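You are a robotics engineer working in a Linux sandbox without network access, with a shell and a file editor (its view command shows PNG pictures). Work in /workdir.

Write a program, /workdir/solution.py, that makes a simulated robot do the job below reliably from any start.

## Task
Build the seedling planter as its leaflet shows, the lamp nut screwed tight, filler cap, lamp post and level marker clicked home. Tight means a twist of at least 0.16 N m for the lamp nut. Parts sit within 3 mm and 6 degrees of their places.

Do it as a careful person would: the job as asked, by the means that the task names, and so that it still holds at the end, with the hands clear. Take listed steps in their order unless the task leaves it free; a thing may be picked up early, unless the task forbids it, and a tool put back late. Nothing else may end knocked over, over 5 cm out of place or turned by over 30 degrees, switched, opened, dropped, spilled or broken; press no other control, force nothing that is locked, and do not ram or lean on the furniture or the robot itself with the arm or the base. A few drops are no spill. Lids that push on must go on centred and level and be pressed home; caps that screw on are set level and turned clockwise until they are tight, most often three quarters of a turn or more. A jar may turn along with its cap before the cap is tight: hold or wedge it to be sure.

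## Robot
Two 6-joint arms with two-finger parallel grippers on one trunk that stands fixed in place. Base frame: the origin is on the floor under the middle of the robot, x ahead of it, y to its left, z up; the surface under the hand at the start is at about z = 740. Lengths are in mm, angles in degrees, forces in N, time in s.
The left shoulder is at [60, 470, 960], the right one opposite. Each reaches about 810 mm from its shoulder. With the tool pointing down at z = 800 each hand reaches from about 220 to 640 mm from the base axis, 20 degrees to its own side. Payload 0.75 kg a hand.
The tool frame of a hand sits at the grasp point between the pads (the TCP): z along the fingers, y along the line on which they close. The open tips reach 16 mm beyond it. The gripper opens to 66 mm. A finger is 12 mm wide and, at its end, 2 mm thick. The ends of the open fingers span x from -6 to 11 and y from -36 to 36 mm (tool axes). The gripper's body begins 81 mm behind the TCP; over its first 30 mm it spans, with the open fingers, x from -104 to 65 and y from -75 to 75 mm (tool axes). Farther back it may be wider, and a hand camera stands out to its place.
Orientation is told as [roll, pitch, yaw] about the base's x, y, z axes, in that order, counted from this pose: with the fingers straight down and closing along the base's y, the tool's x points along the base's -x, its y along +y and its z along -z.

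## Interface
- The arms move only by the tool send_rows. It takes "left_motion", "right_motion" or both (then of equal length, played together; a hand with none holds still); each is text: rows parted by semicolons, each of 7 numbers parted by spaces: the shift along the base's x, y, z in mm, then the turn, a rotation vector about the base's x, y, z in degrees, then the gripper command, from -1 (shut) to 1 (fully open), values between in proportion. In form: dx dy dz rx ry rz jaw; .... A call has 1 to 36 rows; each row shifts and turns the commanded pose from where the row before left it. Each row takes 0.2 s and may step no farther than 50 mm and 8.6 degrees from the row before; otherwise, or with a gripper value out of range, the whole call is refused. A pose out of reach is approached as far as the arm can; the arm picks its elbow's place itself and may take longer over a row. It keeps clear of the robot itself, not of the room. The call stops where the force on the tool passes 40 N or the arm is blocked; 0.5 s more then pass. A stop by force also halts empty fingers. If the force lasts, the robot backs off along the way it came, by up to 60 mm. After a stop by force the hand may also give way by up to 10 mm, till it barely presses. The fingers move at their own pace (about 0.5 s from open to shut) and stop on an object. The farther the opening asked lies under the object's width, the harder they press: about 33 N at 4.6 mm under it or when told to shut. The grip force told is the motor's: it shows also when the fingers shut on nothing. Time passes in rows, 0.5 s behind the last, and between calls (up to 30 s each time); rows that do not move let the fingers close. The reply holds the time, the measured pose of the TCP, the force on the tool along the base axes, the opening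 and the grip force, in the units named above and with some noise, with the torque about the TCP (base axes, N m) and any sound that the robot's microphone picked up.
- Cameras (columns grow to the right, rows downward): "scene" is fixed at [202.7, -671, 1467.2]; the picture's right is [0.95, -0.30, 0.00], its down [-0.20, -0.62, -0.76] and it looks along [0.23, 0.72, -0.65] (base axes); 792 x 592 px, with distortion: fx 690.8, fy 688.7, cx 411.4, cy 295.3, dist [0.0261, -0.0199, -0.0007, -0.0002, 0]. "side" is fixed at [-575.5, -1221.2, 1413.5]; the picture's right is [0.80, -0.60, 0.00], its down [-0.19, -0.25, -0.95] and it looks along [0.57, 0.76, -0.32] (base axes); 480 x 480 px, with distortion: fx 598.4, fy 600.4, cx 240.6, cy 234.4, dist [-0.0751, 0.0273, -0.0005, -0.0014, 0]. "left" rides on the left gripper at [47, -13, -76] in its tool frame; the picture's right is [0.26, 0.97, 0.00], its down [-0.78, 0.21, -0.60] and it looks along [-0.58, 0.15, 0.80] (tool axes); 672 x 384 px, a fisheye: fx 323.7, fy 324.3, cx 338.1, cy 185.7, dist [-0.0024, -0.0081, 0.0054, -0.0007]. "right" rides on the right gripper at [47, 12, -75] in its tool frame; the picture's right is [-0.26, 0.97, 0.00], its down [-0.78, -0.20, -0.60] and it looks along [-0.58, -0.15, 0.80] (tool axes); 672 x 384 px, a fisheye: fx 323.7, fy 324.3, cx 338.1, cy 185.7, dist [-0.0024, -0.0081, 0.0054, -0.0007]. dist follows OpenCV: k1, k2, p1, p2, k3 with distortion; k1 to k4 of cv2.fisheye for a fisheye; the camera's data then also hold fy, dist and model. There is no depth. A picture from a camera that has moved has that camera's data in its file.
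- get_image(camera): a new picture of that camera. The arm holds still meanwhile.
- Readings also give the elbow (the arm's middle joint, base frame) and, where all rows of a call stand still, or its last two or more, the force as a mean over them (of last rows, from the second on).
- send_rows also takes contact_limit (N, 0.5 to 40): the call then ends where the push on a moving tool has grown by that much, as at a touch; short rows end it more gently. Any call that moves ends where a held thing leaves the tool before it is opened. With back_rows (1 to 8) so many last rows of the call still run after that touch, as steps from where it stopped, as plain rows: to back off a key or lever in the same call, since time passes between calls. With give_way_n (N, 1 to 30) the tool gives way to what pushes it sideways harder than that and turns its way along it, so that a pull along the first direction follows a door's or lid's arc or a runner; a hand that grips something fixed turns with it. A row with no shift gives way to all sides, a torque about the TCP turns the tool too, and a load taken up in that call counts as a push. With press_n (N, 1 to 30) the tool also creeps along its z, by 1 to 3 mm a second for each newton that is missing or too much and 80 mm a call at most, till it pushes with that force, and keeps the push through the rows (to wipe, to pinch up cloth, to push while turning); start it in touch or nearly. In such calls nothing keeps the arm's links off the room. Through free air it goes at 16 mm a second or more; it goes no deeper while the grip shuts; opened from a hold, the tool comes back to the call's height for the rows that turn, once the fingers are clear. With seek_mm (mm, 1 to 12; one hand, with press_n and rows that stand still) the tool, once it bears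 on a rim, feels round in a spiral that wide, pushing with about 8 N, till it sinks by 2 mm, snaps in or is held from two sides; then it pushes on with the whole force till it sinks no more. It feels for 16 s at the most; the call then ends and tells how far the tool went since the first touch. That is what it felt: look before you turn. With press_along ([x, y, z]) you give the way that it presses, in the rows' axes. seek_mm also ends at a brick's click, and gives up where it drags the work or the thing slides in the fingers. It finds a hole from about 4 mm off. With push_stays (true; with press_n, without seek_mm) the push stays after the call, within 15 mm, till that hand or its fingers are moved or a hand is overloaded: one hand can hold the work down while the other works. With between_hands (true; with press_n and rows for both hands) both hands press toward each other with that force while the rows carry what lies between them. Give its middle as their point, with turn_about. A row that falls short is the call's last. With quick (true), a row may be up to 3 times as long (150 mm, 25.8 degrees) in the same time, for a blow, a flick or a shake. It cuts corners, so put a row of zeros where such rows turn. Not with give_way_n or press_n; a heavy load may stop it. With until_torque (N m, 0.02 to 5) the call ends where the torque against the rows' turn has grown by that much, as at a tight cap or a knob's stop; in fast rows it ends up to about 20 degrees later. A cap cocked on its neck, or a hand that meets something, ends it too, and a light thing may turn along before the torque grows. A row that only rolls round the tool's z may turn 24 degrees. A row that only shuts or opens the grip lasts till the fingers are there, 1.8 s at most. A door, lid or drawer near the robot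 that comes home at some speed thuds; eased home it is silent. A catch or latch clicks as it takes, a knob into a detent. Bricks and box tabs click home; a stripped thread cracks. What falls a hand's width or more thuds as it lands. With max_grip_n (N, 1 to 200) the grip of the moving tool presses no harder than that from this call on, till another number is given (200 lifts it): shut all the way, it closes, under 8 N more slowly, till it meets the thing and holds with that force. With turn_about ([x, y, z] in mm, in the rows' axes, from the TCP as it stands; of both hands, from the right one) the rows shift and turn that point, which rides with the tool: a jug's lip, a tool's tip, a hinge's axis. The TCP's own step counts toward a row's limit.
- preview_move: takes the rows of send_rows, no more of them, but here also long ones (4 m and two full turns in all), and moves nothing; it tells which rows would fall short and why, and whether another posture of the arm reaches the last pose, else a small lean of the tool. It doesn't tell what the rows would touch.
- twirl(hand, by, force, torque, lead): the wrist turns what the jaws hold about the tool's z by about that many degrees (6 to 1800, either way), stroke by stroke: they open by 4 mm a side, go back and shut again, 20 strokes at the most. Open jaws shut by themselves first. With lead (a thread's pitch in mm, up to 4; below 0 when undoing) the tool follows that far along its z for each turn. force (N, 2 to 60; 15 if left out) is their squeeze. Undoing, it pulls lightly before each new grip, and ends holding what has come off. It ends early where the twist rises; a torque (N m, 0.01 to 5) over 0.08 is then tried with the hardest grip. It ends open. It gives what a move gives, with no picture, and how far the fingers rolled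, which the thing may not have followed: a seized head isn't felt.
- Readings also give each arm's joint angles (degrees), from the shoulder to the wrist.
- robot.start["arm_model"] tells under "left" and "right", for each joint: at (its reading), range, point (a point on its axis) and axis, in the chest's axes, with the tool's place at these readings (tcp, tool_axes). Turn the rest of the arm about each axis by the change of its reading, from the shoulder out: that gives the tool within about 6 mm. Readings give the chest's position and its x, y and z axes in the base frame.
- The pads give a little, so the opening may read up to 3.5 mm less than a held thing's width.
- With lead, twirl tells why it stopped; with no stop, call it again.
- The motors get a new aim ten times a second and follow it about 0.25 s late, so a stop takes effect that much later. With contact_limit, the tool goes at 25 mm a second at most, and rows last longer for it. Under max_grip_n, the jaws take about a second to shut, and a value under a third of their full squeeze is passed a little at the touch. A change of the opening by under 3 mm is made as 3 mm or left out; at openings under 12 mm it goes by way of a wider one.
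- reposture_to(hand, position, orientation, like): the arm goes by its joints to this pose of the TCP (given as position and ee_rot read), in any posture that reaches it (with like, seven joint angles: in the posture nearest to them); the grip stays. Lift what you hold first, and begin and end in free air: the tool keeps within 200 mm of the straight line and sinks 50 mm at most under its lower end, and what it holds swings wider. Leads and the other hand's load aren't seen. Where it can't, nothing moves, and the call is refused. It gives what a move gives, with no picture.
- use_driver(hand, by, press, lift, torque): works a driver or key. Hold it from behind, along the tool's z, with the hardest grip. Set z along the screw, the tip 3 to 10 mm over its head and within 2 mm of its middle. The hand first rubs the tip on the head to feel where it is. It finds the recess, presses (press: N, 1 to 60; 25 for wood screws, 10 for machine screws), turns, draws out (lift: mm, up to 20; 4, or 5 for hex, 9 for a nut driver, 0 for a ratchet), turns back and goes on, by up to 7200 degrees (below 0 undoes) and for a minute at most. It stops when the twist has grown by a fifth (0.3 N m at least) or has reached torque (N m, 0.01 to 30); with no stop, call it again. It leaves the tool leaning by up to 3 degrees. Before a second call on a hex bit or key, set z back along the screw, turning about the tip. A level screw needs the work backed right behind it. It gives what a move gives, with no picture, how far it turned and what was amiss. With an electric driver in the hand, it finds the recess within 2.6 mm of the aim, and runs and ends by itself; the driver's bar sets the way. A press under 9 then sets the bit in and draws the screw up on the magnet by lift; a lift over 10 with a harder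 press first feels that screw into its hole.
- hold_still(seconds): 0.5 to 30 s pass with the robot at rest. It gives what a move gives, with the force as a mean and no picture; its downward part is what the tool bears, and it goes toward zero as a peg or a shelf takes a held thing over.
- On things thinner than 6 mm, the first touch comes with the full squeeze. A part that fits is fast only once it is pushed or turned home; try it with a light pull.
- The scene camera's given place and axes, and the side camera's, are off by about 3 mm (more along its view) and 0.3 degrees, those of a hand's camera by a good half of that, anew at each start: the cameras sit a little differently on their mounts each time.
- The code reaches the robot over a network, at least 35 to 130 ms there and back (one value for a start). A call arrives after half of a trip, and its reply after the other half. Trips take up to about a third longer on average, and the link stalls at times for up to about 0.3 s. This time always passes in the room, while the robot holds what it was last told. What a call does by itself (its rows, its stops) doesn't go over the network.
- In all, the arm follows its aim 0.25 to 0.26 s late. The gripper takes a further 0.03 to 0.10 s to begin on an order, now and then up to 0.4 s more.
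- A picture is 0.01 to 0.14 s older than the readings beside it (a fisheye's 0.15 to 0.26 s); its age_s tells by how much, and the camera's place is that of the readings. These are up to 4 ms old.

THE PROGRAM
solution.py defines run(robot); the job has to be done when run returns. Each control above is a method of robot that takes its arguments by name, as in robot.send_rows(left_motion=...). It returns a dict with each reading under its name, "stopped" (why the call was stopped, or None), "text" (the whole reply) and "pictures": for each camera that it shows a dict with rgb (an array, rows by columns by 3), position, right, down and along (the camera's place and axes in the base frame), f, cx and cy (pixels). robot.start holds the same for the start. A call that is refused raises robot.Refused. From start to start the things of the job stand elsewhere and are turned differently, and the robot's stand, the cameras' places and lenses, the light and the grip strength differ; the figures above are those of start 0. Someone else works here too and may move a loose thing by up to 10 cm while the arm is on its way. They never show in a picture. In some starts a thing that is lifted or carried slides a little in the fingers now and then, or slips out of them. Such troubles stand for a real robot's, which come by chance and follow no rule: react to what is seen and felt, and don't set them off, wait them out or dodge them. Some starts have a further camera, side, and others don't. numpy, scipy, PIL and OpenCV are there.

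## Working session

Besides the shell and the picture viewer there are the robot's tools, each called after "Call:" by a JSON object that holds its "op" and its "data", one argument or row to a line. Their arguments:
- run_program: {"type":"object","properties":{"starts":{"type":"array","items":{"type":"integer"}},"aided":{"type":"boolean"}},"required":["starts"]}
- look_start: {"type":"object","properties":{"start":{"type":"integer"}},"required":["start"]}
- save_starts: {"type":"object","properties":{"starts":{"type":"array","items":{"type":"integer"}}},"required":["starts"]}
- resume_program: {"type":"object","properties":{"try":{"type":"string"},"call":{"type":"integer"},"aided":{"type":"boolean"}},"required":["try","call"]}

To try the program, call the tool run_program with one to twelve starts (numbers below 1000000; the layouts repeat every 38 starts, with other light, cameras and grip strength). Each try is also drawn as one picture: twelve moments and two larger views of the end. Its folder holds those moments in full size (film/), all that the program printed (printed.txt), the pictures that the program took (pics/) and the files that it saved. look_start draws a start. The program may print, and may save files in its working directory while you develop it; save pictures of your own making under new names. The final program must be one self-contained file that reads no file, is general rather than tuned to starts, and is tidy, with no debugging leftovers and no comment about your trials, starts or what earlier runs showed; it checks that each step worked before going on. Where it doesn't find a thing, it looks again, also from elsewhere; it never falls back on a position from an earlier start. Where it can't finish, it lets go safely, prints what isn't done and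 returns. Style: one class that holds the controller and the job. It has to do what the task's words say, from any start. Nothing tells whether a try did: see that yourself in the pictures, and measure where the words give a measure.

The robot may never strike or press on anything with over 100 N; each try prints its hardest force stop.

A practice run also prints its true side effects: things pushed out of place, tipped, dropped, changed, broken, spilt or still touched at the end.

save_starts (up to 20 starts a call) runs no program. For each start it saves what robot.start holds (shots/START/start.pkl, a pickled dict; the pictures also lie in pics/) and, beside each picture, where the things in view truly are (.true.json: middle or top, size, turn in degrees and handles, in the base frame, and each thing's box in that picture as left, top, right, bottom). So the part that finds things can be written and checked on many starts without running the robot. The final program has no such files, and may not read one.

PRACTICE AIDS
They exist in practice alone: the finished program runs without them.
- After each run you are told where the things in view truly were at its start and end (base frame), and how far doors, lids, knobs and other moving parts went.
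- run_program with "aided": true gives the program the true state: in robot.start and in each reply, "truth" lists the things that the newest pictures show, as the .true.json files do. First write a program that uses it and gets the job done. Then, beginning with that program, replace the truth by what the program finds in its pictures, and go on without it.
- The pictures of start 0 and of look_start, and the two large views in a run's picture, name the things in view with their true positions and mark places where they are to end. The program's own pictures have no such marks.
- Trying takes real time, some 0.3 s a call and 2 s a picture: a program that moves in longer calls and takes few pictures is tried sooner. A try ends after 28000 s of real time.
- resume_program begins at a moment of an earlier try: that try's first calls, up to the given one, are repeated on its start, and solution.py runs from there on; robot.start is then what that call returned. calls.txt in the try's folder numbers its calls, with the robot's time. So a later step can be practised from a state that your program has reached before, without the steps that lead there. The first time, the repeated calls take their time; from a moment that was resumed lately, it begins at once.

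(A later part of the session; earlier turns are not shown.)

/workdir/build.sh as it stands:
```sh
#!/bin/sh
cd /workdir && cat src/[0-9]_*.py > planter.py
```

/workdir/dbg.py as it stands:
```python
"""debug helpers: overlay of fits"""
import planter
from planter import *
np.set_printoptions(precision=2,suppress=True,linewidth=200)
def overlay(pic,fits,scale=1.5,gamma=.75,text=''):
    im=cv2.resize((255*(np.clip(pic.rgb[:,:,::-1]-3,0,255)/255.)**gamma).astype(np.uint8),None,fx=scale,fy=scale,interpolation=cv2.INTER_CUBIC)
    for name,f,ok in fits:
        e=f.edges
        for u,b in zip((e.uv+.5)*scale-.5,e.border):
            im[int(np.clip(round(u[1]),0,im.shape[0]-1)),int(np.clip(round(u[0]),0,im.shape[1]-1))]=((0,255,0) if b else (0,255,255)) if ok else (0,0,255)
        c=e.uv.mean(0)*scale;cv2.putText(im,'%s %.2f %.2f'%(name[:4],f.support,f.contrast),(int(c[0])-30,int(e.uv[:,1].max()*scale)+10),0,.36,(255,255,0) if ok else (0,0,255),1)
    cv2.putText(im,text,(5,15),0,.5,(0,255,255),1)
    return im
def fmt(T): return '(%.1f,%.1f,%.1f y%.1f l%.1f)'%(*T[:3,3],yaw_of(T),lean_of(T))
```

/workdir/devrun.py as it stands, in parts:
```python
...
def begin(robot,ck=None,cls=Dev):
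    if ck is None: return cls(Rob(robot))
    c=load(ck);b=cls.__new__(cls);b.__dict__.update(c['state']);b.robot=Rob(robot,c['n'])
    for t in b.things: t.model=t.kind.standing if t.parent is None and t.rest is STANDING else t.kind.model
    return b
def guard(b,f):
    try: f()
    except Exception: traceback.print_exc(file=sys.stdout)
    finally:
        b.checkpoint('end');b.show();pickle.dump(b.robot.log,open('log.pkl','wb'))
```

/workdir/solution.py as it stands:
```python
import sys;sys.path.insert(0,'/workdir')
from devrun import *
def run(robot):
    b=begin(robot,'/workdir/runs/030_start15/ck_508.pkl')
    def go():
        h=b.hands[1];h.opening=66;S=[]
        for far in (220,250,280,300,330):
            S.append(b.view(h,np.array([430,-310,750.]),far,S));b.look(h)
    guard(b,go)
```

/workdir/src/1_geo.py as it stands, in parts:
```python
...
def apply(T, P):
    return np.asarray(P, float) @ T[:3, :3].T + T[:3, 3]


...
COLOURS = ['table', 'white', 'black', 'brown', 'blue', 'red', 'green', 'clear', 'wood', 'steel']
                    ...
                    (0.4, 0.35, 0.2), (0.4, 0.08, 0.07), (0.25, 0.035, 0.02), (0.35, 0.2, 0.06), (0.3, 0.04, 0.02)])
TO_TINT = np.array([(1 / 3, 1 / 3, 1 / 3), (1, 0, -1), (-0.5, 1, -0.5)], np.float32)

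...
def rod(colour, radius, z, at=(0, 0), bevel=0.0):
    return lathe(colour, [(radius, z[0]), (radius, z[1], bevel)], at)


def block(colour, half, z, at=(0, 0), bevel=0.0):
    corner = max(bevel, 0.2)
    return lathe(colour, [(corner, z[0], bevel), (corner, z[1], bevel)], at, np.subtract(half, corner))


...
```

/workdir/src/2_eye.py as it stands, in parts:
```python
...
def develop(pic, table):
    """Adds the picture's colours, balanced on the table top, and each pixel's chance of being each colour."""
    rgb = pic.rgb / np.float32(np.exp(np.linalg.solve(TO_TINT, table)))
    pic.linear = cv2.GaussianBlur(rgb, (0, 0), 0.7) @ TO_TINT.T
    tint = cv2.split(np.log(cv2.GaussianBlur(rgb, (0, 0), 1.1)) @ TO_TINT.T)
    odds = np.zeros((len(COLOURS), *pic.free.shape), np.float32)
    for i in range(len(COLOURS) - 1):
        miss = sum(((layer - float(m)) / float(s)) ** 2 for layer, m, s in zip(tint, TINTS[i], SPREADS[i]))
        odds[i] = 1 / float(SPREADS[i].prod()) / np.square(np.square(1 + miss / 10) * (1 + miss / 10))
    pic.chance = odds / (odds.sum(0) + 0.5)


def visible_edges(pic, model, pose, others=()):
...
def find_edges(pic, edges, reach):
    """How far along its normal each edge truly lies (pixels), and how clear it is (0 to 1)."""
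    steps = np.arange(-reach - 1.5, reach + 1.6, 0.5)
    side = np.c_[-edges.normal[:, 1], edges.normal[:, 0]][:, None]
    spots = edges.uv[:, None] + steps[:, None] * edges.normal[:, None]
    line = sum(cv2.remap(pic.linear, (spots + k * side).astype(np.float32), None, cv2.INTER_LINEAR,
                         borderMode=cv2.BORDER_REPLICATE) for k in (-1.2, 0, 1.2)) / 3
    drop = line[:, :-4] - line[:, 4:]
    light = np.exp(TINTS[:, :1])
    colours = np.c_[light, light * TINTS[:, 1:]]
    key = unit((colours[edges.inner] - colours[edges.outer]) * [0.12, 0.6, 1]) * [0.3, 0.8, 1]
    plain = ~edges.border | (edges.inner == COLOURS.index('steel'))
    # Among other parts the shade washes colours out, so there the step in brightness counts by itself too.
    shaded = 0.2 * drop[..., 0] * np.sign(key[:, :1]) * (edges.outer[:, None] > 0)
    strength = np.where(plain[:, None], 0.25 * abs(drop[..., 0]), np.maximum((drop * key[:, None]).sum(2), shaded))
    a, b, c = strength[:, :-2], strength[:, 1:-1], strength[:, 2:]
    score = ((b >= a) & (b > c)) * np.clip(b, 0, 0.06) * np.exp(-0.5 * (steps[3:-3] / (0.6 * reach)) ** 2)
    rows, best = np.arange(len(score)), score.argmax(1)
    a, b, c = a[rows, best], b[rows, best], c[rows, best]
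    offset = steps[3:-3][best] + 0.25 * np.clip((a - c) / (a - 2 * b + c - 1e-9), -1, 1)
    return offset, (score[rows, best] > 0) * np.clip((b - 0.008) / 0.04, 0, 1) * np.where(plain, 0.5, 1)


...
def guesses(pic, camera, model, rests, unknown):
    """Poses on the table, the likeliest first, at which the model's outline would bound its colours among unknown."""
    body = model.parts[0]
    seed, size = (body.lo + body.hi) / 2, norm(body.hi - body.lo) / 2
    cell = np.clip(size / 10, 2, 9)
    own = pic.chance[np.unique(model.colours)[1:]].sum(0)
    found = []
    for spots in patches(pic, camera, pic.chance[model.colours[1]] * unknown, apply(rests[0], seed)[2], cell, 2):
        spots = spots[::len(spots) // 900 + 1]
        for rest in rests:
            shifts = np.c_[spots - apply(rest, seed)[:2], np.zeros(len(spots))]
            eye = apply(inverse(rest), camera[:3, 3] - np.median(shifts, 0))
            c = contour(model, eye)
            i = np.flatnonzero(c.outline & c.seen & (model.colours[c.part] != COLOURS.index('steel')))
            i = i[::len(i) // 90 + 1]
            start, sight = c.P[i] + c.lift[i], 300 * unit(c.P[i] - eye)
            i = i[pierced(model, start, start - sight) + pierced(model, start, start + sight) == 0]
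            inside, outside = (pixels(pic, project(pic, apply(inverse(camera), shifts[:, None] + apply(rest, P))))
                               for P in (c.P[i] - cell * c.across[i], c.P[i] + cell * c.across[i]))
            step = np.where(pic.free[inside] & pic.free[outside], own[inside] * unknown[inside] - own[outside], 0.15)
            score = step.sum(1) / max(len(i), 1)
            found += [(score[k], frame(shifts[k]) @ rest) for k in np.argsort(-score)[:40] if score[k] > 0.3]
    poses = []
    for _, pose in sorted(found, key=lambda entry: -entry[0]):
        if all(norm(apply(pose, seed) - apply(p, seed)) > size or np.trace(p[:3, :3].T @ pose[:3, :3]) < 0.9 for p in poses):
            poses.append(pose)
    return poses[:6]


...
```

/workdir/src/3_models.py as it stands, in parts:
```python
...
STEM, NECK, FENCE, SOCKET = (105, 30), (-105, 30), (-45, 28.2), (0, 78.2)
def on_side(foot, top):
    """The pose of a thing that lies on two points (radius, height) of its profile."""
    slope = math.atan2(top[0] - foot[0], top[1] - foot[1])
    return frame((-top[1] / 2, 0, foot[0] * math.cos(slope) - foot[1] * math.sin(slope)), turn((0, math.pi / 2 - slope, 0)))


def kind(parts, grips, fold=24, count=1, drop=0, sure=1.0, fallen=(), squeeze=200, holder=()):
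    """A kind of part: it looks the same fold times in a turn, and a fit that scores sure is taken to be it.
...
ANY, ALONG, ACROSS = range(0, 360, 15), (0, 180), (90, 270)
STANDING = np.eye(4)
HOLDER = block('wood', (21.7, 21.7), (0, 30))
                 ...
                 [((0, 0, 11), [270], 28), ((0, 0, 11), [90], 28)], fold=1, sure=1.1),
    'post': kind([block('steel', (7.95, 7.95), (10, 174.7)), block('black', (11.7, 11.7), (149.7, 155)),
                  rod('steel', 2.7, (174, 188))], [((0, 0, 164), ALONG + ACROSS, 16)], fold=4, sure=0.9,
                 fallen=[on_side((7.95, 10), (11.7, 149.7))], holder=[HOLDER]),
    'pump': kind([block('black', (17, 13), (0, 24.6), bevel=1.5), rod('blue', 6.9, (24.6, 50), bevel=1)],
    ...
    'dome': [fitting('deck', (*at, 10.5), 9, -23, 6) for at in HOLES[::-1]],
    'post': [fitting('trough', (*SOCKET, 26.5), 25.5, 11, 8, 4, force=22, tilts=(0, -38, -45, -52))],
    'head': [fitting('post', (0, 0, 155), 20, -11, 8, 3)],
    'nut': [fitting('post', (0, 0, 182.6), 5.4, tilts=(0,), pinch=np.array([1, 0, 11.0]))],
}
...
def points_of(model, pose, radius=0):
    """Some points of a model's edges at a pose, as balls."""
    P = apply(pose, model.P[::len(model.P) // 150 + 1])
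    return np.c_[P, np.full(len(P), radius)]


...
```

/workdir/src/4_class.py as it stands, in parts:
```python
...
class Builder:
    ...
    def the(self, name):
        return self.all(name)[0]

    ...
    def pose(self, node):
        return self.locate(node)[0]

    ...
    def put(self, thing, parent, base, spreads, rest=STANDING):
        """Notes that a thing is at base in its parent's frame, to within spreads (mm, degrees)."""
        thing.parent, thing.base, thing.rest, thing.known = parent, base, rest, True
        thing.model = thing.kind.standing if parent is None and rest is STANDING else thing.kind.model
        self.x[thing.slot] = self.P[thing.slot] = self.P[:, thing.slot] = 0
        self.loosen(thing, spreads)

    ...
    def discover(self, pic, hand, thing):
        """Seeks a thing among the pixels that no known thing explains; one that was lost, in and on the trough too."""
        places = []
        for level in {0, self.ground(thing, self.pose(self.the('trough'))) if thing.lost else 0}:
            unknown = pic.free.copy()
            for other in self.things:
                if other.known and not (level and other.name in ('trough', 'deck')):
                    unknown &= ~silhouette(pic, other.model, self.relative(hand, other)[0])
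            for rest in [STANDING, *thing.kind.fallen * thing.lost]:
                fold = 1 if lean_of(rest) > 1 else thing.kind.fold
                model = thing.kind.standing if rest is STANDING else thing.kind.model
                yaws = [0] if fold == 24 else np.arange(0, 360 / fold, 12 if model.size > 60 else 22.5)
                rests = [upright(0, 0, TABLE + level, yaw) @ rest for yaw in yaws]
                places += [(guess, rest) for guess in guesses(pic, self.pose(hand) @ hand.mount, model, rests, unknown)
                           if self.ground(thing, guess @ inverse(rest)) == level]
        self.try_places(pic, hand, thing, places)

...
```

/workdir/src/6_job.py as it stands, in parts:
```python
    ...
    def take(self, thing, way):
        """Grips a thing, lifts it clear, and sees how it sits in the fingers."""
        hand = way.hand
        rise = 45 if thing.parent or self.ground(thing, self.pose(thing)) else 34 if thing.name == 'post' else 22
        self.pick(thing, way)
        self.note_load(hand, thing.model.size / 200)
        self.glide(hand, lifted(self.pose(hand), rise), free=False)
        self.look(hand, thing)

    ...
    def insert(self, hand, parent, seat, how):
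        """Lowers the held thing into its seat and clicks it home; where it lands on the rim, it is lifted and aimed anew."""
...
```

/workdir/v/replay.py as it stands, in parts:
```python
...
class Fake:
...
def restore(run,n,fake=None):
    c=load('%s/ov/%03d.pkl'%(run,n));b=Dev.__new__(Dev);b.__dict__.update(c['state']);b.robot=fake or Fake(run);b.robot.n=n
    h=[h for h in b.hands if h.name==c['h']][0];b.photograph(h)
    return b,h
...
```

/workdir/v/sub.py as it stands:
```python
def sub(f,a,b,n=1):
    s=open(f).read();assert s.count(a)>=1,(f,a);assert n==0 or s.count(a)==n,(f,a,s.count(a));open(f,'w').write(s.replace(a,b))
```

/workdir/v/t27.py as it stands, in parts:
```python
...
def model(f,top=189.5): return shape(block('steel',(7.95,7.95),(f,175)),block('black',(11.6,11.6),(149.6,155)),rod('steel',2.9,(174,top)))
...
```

View /workdir/v/a.png

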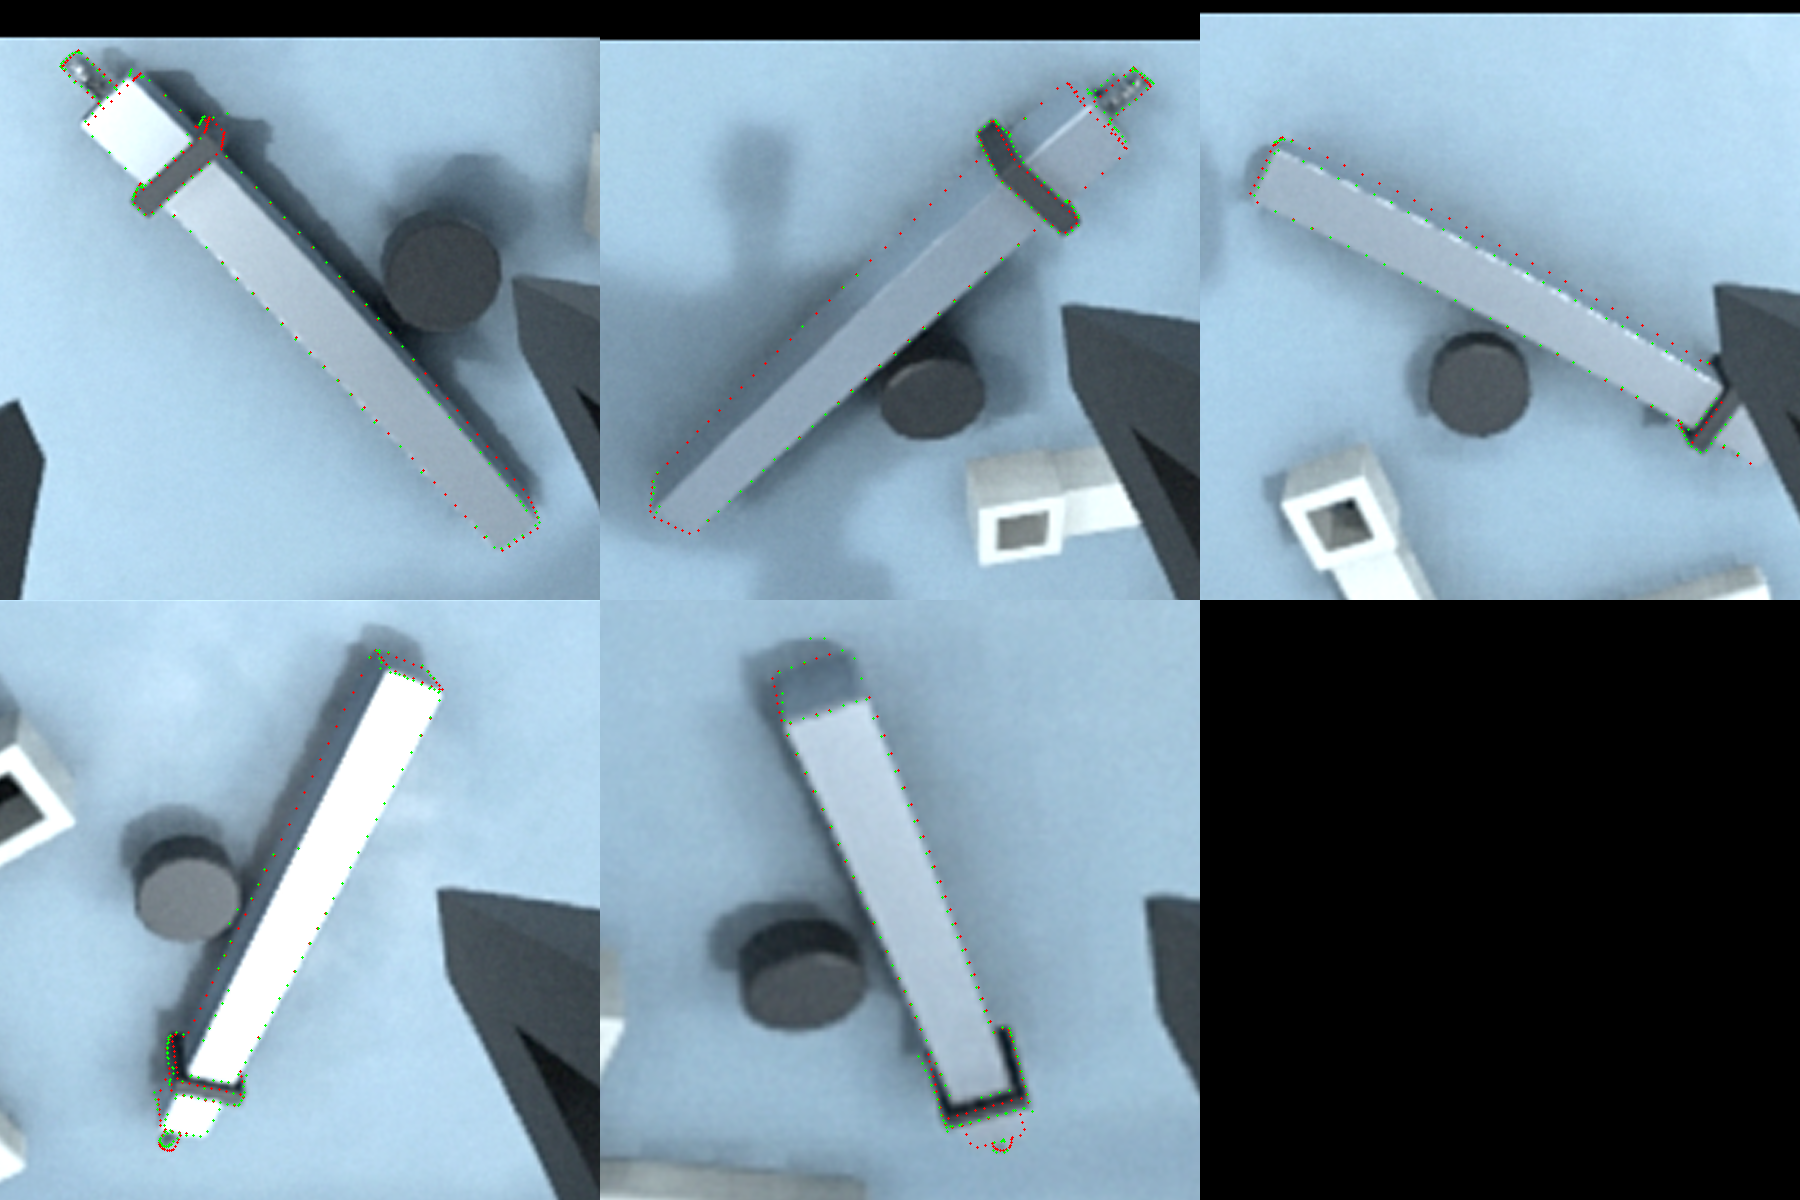

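```bash
cd /workdir && python - <<'E'
from v.sub import sub
sub('src/3_models.py','''[block('steel', (7.95, 7.95), (10, 174.7)), block('black', (11.7, 11.7), (149.7, 155)),
                  rod('steel', 2.7, (174, 188))], [((0, 0, 164), ALONG + ACROSS, 16)], fold=4, sure=0.9,
                 fallen=[on_side((7.95, 10), (11.7, 149.7))], holder=[HOLDER]),''','''[block('steel', (7.95, 7.95), (5, 175)), block('black', (11.6, 11.6), (149.7, 155)),
                  rod('steel', 2.9, (174, 190), bevel=0.5)], [((0, 0, 164), ALONG + ACROSS, 16)], fold=4, sure=0.85,
                 fallen=[on_side((7.95, 5), (11.6, 149.7))], holder=[HOLDER]),''')
sub('src/3_models.py',"(*SOCKET, 26.5), 25.5, 11, 8, 4,","(*SOCKET, 26.5), 30.5, 11, 8, 4,")
sub('src/3_models.py',"(0, 0, 182.6), 5.4,","(0, 0, 182.6), 7.4,")
sub('src/3_models.py','''    """Some points of a model's edges at a pose, as balls."""
    P = apply(pose, model.P[::len(model.P) // 150 + 1])''','''    """Some points of a model's edges and flanks at a pose, as balls."""
    P = np.vstack([model.P, model.flanks[:, [0, 1, 3]]])
    P = apply(pose, P[::len(P) // 200 + 1])''')
sub('src/2_eye.py','''    pic.chance = odds / (odds.sum(0) + 0.5)
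''','''    pic.chance = odds / (odds.sum(0) + 0.5)
    pic.chance[STEEL] = pic.chance[COLOURS.index('white')] + pic.chance[COLOURS.index('clear')]
''')
sub('src/2_eye.py',"for i in range(len(COLOURS) - 1):","for i in range(STEEL):")
sub('src/2_eye.py',"(model.colours[c.part] != COLOURS.index('steel')))","((model.colours[c.part] != STEEL) | (c.part == 1)))")
sub('src/2_eye.py',"COLOURS.index('steel')","STEEL",0)
sub('src/1_geo.py','''TO_TINT =''','''STEEL = COLOURS.index('steel')
TO_TINT =''')
sub('src/4_class.py',"thing.kind.standing if parent is None and rest is STANDING else thing.kind.model","thing.kind.standing if parent is None and rest is STANDING and not thing.lost else thing.kind.model")
sub('src/6_job.py',"else 34 if thing.name == 'post'","else 38 if thing.name == 'post'")
sub('devrun.py',"t.rest is STANDING else","t.rest is STANDING and not t.lost else")
E
./build.sh; cat > v/t28.py <<'E'
import sys;sys.path.insert(0,'/workdir')
from v.replay import *
for run,ns in (('runs/031_start15',(510,512,514,516,518)),('runs/028_start15',range(2,35)),('runs/028_start12',range(2,28))):
  F=Fake(run)
  for n in ns:
    if not os.path.exists('%s/ov/%03d.pkl'%(run,n)): continue
    b,h=restore(run,n,F)
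    if h.name=='left': continue
    for t in b.things: t.model=t.kind.model
    t=b.the('post');t.known=False;t.lost=True;t0=time.time();b.discover(b.pic,h,t)
    print(run,n,t.known and fmt(b.pose(t)),'%.1fs'%(time.time()-t0),[('%.2f/%.2f/%.2f'%(f.support,f.contrast,f.share)) for _,f,o in b.fits])
E
OMP_NUM_THREADS=1 python v/t28.py
```

```text
runs/031_start15 510 False 0.5s ['0.15/0.00/0.11', '0.13/0.21/0.87', '0.23/0.35/0.92', '0.30/0.39/0.66', '0.23/0.15/0.73', '0.24/0.00/0.30', '0.14/-0.00/0.52']
runs/031_start15 512 False 0.7s ['0.00/-0.00/1.00', '0.09/-0.00/0.73', '0.12/0.04/1.00', '0.18/0.79/1.00', '0.24/-0.00/1.00', '0.36/0.89/0.68', '0.16/0.00/1.00', '0.15/0.00/0.27']
runs/031_start15 514 False 0.8s ['0.16/0.00/0.32', '0.43/0.75/0.59', '0.10/0.13/0.89', '0.27/0.00/0.82', '0.23/0.08/0.87']
runs/031_start15 516 False 0.4s ['0.44/0.32/1.00', '0.15/0.16/0.96']
runs/031_start15 518 (479.9,-389.2,747.8 y126.4 l88.6) 0.7s ['0.16/0.00/0.31', '0.76/0.71/1.00', '0.19/0.60/0.98', '0.19/0.06/1.00', '0.42/0.09/0.91', '0.36/0.70/1.00', '0.30/0.14/0.80']
runs/028_start15 4 (682.1,-302.5,740.0 y-1.0 l0.0) 0.5s ['0.79/0.87/1.00']
runs/028_start15 7 False 0.4s ['0.80/0.00/0.09', '0.53/0.18/0.38', '0.31/0.02/0.47']
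runs/028_start15 9 False 0.5s ['0.31/-0.00/1.00', '0.42/-0.00/1.00', '0.35/0.00/1.00', '0.38/0.03/0.98', '0.32/0.07/0.93', '0.18/0.00/1.00']
runs/028_start15 11 False 0.6s ['0.38/0.00/0.27', '0.60/0.95/0.32', '0.22/0.16/0.73', '0.24/0.00/0.36', '0.30/0.08/0.78', '0.29/0.00/0.36']
runs/028_start15 13 False 0.6s ['0.21/0.16/1.00', '0.18/0.31/1.00', '0.19/-0.00/1.00', '0.10/0.23/1.00', '0.10/0.00/0.92', '0.50/0.00/0.33', '0.21/-0.01/0.81']
runs/028_start15 15 False 0.0s []
runs/028_start15 29 (684.9,-297.4,740.0 y89.3 l0.0) 0.4s ['0.59/0.73/1.00', '0.05/0.01/1.00', '0.19/0.01/0.99', '0.22/0.16/0.87', '0.17/0.15/1.00']
runs/028_start15 31 False 0.5s ['0.53/0.71/0.48', '0.16/-0.03/1.00']Traceback (most recent call last):
  File "/workdir/v/t28.py", line 10, in <module>
    t=b.the('post');t.known=False;t.lost=True;t0=time.time();b.discover(b.pic,h,t)
                                                             ~~~~~~~~~~^^^^^^^^^^^
  File "/workdir/planter.py", line 1106, in discover
    for level in {0, self.ground(thing, self.pose(self.the('trough'))) if thing.lost else 0}:
                                        ~~~~~~~~~^^^^^^^^^^^^^^^^^^^^
  File "/workdir/planter.py", line 942, in pose
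    return self.locate(node)[0]
           ~~~~~~~~~~~^^^^^^
  File "/workdir/planter.py", line 937, in locate
    T = T @ node.base @ nudge(x)
        ~~^~~~~~~~~~~
ValueError: matmul: Input operand 1 does not have enough dimensions (has 0, gufunc core with signature (n?,k),(k,m?)->(n?,m?) requires 1)
```

```bash
cd /workdir && python - <<'E'
from v.sub import sub
sub('src/2_eye.py',"cell = np.clip(size / 10, 2, 9)","cell = np.clip(min(size / 10, (body.hi - body.lo)[0] / 4), 2, 9)")
sub('src/4_class.py',"np.arange(0, 360 / fold, 12 if model.size > 60 else 22.5)","np.arange(0, 360 / fold, 22.5 if model.size < 60 else 6 if thing.lost else 12)")
sub('v/t28.py',"if h.name=='left': continue","if h.name=='left' or b.the('trough').base is None: continue")
E
./build.sh; OMP_NUM_THREADS=1 python v/t28.py
```

```text
runs/031_start15 510 False 1.5s ['0.15/0.00/0.11', '0.48/0.41/1.00', '0.12/0.14/0.87']
runs/031_start15 512 (488.2,-383.0,747.8 y130.3 l88.6) 1.7s ['0.02/-0.00/1.00', '0.09/-0.00/0.73', '0.07/-0.00/1.00', '0.17/-0.00/1.00', '0.42/0.87/1.00', '0.21/0.07/1.00', '0.07/0.17/0.84', '0.58/0.00/0.29']
runs/031_start15 514 False 2.3s ['0.16/0.00/0.32', '0.43/0.76/0.59', '0.21/0.13/0.85', '0.22/0.07/0.87', '0.18/-0.11/0.89']
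runs/031_start15 516 (479.3,-389.9,747.8 y126.4 l88.6) 1.4s ['0.20/0.17/0.97', '0.70/0.34/1.00']
runs/031_start15 518 (479.5,-389.4,747.8 y126.3 l88.6) 1.5s ['0.16/0.00/0.31', '0.21/0.27/1.00', '0.81/0.71/1.00', '0.38/0.16/1.00', '0.51/0.03/0.70', '0.36/0.70/1.00', '0.19/0.08/0.93']
runs/028_start15 4 (682.1,-302.5,740.0 y-1.0 l0.0) 1.9s ['0.79/0.87/1.00']
runs/028_start15 7 False 0.9s ['0.80/0.00/0.09']
runs/028_start15 9 False 1.1s ['0.23/-0.00/1.00', '0.33/0.00/0.88', '0.29/-0.07/1.00', '0.25/0.06/1.00']
runs/028_start15 11 False 1.6s ['0.38/0.00/0.27', '0.60/0.95/0.32', '0.16/0.15/0.74', '0.44/0.00/0.36', '0.18/0.03/0.70', '0.38/0.00/0.32']
runs/028_start15 13 False 2.1s ['0.21/0.16/1.00', '0.23/0.12/1.00', '0.23/0.33/1.00', '0.18/0.25/1.00', '0.50/0.00/0.33', '0.11/0.21/1.00']
runs/028_start15 15 False 0.0s []
runs/028_start15 29 (684.9,-297.4,740.0 y89.3 l0.0) 1.0s ['0.59/0.73/1.00', '0.25/0.25/0.78', '0.24/0.01/1.00', '0.24/0.33/1.00']
runs/028_start15 31 False 1.2s ['0.53/0.71/0.48', '0.12/-0.01/1.00', '0.26/0.07/0.91']
runs/028_start12 9 False 1.1s ['0.41/0.00/1.00', '0.34/-0.08/1.00', '0.34/-0.00/1.00', '0.25/-0.00/1.00', '0.30/0.17/0.81']
runs/028_start12 11 (684.2,-297.8,740.0 y-0.3 l0.0) 2.1s ['0.28/0.00/0.29', '0.53/0.87/0.86', '0.53/0.00/0.55', '0.58/0.01/0.38']
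runs/028_start12 13 (684.2,-298.5,740.0 y-0.8 l0.0) 2.1s ['0.18/0.05/1.00', '0.63/0.92/1.00', '0.27/0.40/1.00', '0.20/0.43/1.00', '0.28/0.11/0.75', '0.58/0.00/0.24', '0.41/0.00/0.43']
runs/028_start12 15 False 0.4s ['0.48/0.00/0.26', '0.30/0.00/0.31']
```

```bash
cd /workdir && cat > dev_solution.py <<'E'
import sys;sys.path.insert(0,'/workdir')
from devrun import *
def run(robot):
    b=begin(robot)
    guard(b,b.build)
E
cp dev_solution.py solution.py
cat > v/s.sh <<'E'
#!/bin/sh
for d in /workdir/runs/$1*; do echo "== $d"; grep -v "  drive\|  roll" $d/printed.txt | cut -c1-${2:-170} | grep "Trouble\|PICK\|SET\|LOST\|STOP\|thud\|crack\|!\|rror\|Not done\|built\|CHECKPOINT end\|reach"; done
E
chmod +x v/s.sh; OMP_NUM_THREADS=1 timeout 550 python v/dry.py 3 6 9 17 18 23 24 26 27 28 29 31 33 34 35 11
```

```text
3 t=834 pics=128 cpu=21 pumL2/20P floL0/0P capL0/-10P marR0/0P pumL2/-20 capR1/-20 potL4/-45 domR1/-20 posR3/45P domR3/-38 posR4/-45
6 t=861 pics=131 cpu=21 pumL0/0P floL0/0P capR0/-10P nutR0/0P marR0/0P troR1/-10 capR1/-20 pluL1/-20 pluL2/-30 domR0/-20 posR4/48P domR3/-38 posR4/-52
9 t=819 pics=125 cpu=19 pumL0/0P floR0/0P capL0/0P marR0/0P troR1/-10 capL1/-20 potL1/-30 pluL4/-45 domR0/-20 domR4/-45 posR2/-38
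17 t=849 pics=131 cpu=21 pumL0/0P floL0/0P capL0/-10P nutR0/0P marR0/0P capR1/-20 potL1/20 pluL4/-45 domR1/-20 posR4/45P domR6/-52 posR4/-52
18 t=829 pics=131 cpu=22 pumL0/0P floL0/0P capL0/-10P nutR0/0P marR0/0P troR1/-10 capR1/-20 potL1/20 pluL1/-30 domR0/-20 domR8/-48P domR2/-30 posR2/-38
23 t=822 pics=128 cpu=20 floL0/0P capL0/-10P nutR0/0P marR0/0P troR1/20 decL2/0 capR1/-20 potL1/20 pluL6/-52 domR0/-20 posR4/48P domR2/-38 posR4/-38
24 t=830 pics=128 cpu=22 pumL1/0P floL0/0P capL0/-10P marL0/0P troR1/20 decL1/0 capR1/-20 potL1/-10 pluL4/-45 domR0/-20 posR4/48P domR6/-52 posR4/-52
26 t=834 pics=128 cpu=21 pumL0/0P floL0/0P capL0/-10P marR0/0P capR1/-20 potL1/-30 pluL1/-20 domR1/-20 posR4/45P domR6/-52 posR4/-38
27 t=858 pics=128 cpu=22 pumL0/0P floL0/10P capR0/-10P marL0/0P troR1/-10 capR1/-20 potL4/-38 pluL3/-38 domR1/-20 posR3/45P domR4/-45 posR4/-45
28 t=838 pics=128 cpu=22 pumL0/0P floL0/10P capL0/0P marR0/0P capL1/-20 potL4/-38 pluL1/-30 domR0/-20 domR10/45P domR2/-30 posR2/-38
29 t=852 pics=131 cpu=22 pumL0/0P floL0/10P capR0/10P nutR0/-10P marR0/0P troR1/20 capR1/-20 potL1/-30 domR0/-20 posR3/45P domR5/-45 posR4/-38
31 t=820 pics=128 cpu=21 pumL0/0P floL0/0P capR0/-10P marR0/0P capR1/-20 potL4/-38 pluL6/-52 domR1/-20 posR3/45P domR6/-52 posR4/-52
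33 t=839 pics=131 cpu=21 pumL0/0P floL0/0P capL0/-10P nutR0/0P marR0/0P troR1/-10 capR1/-20 potL1/-30 pluL1/-30 domR1/-20 posR3/45P domR4/-45 posR4/-52
34 t=804 pics=128 cpu=21 pumL0/0P floL0/0P capR0/-10P marR0/0P troR1/-10 capR1/-20 potL1/20 domR1/-20 posR3/45P domR3/-38 posR4/-38
35 t=834 pics=128 cpu=21 pumL0/0P floR0/-10P capR0/0P marR0/0P troR1/20 capR1/-20 pluL2/-38 domR0/-20 posR4/48P domR3/-38 posR4/-52
11 t=813 pics=128 cpu=22 pumL0/0P floL0/0P capL0/-10P marL0/0P troR1/20 capR1/-20 domR1/-20 domR5/-48P domR2/-30 posR2/-38
```

```bash
cd /workdir && ./build.sh && wc -l planter.py src/*.py && cat solution.py && cat v/s.sh
```

```text
  1745 planter.py
   248 src/1_geo.py
   280 src/2_eye.py
   225 src/3_models.py
   380 src/4_class.py
   162 src/5_plan.py
   450 src/6_job.py
  3490 total
import sys;sys.path.insert(0,'/workdir')
from devrun import *
def run(robot):
    b=begin(robot)
    guard(b,b.build)
#!/bin/sh
for d in /workdir/runs/$1*; do echo "== $d"; grep -v "  drive\|  roll" $d/printed.txt | cut -c1-${2:-170} | grep "Trouble\|PICK\|SET\|LOST\|STOP\|thud\|crack\|!\|rror\|Not done\|built\|CHECKPOINT end\|reach"; done
```

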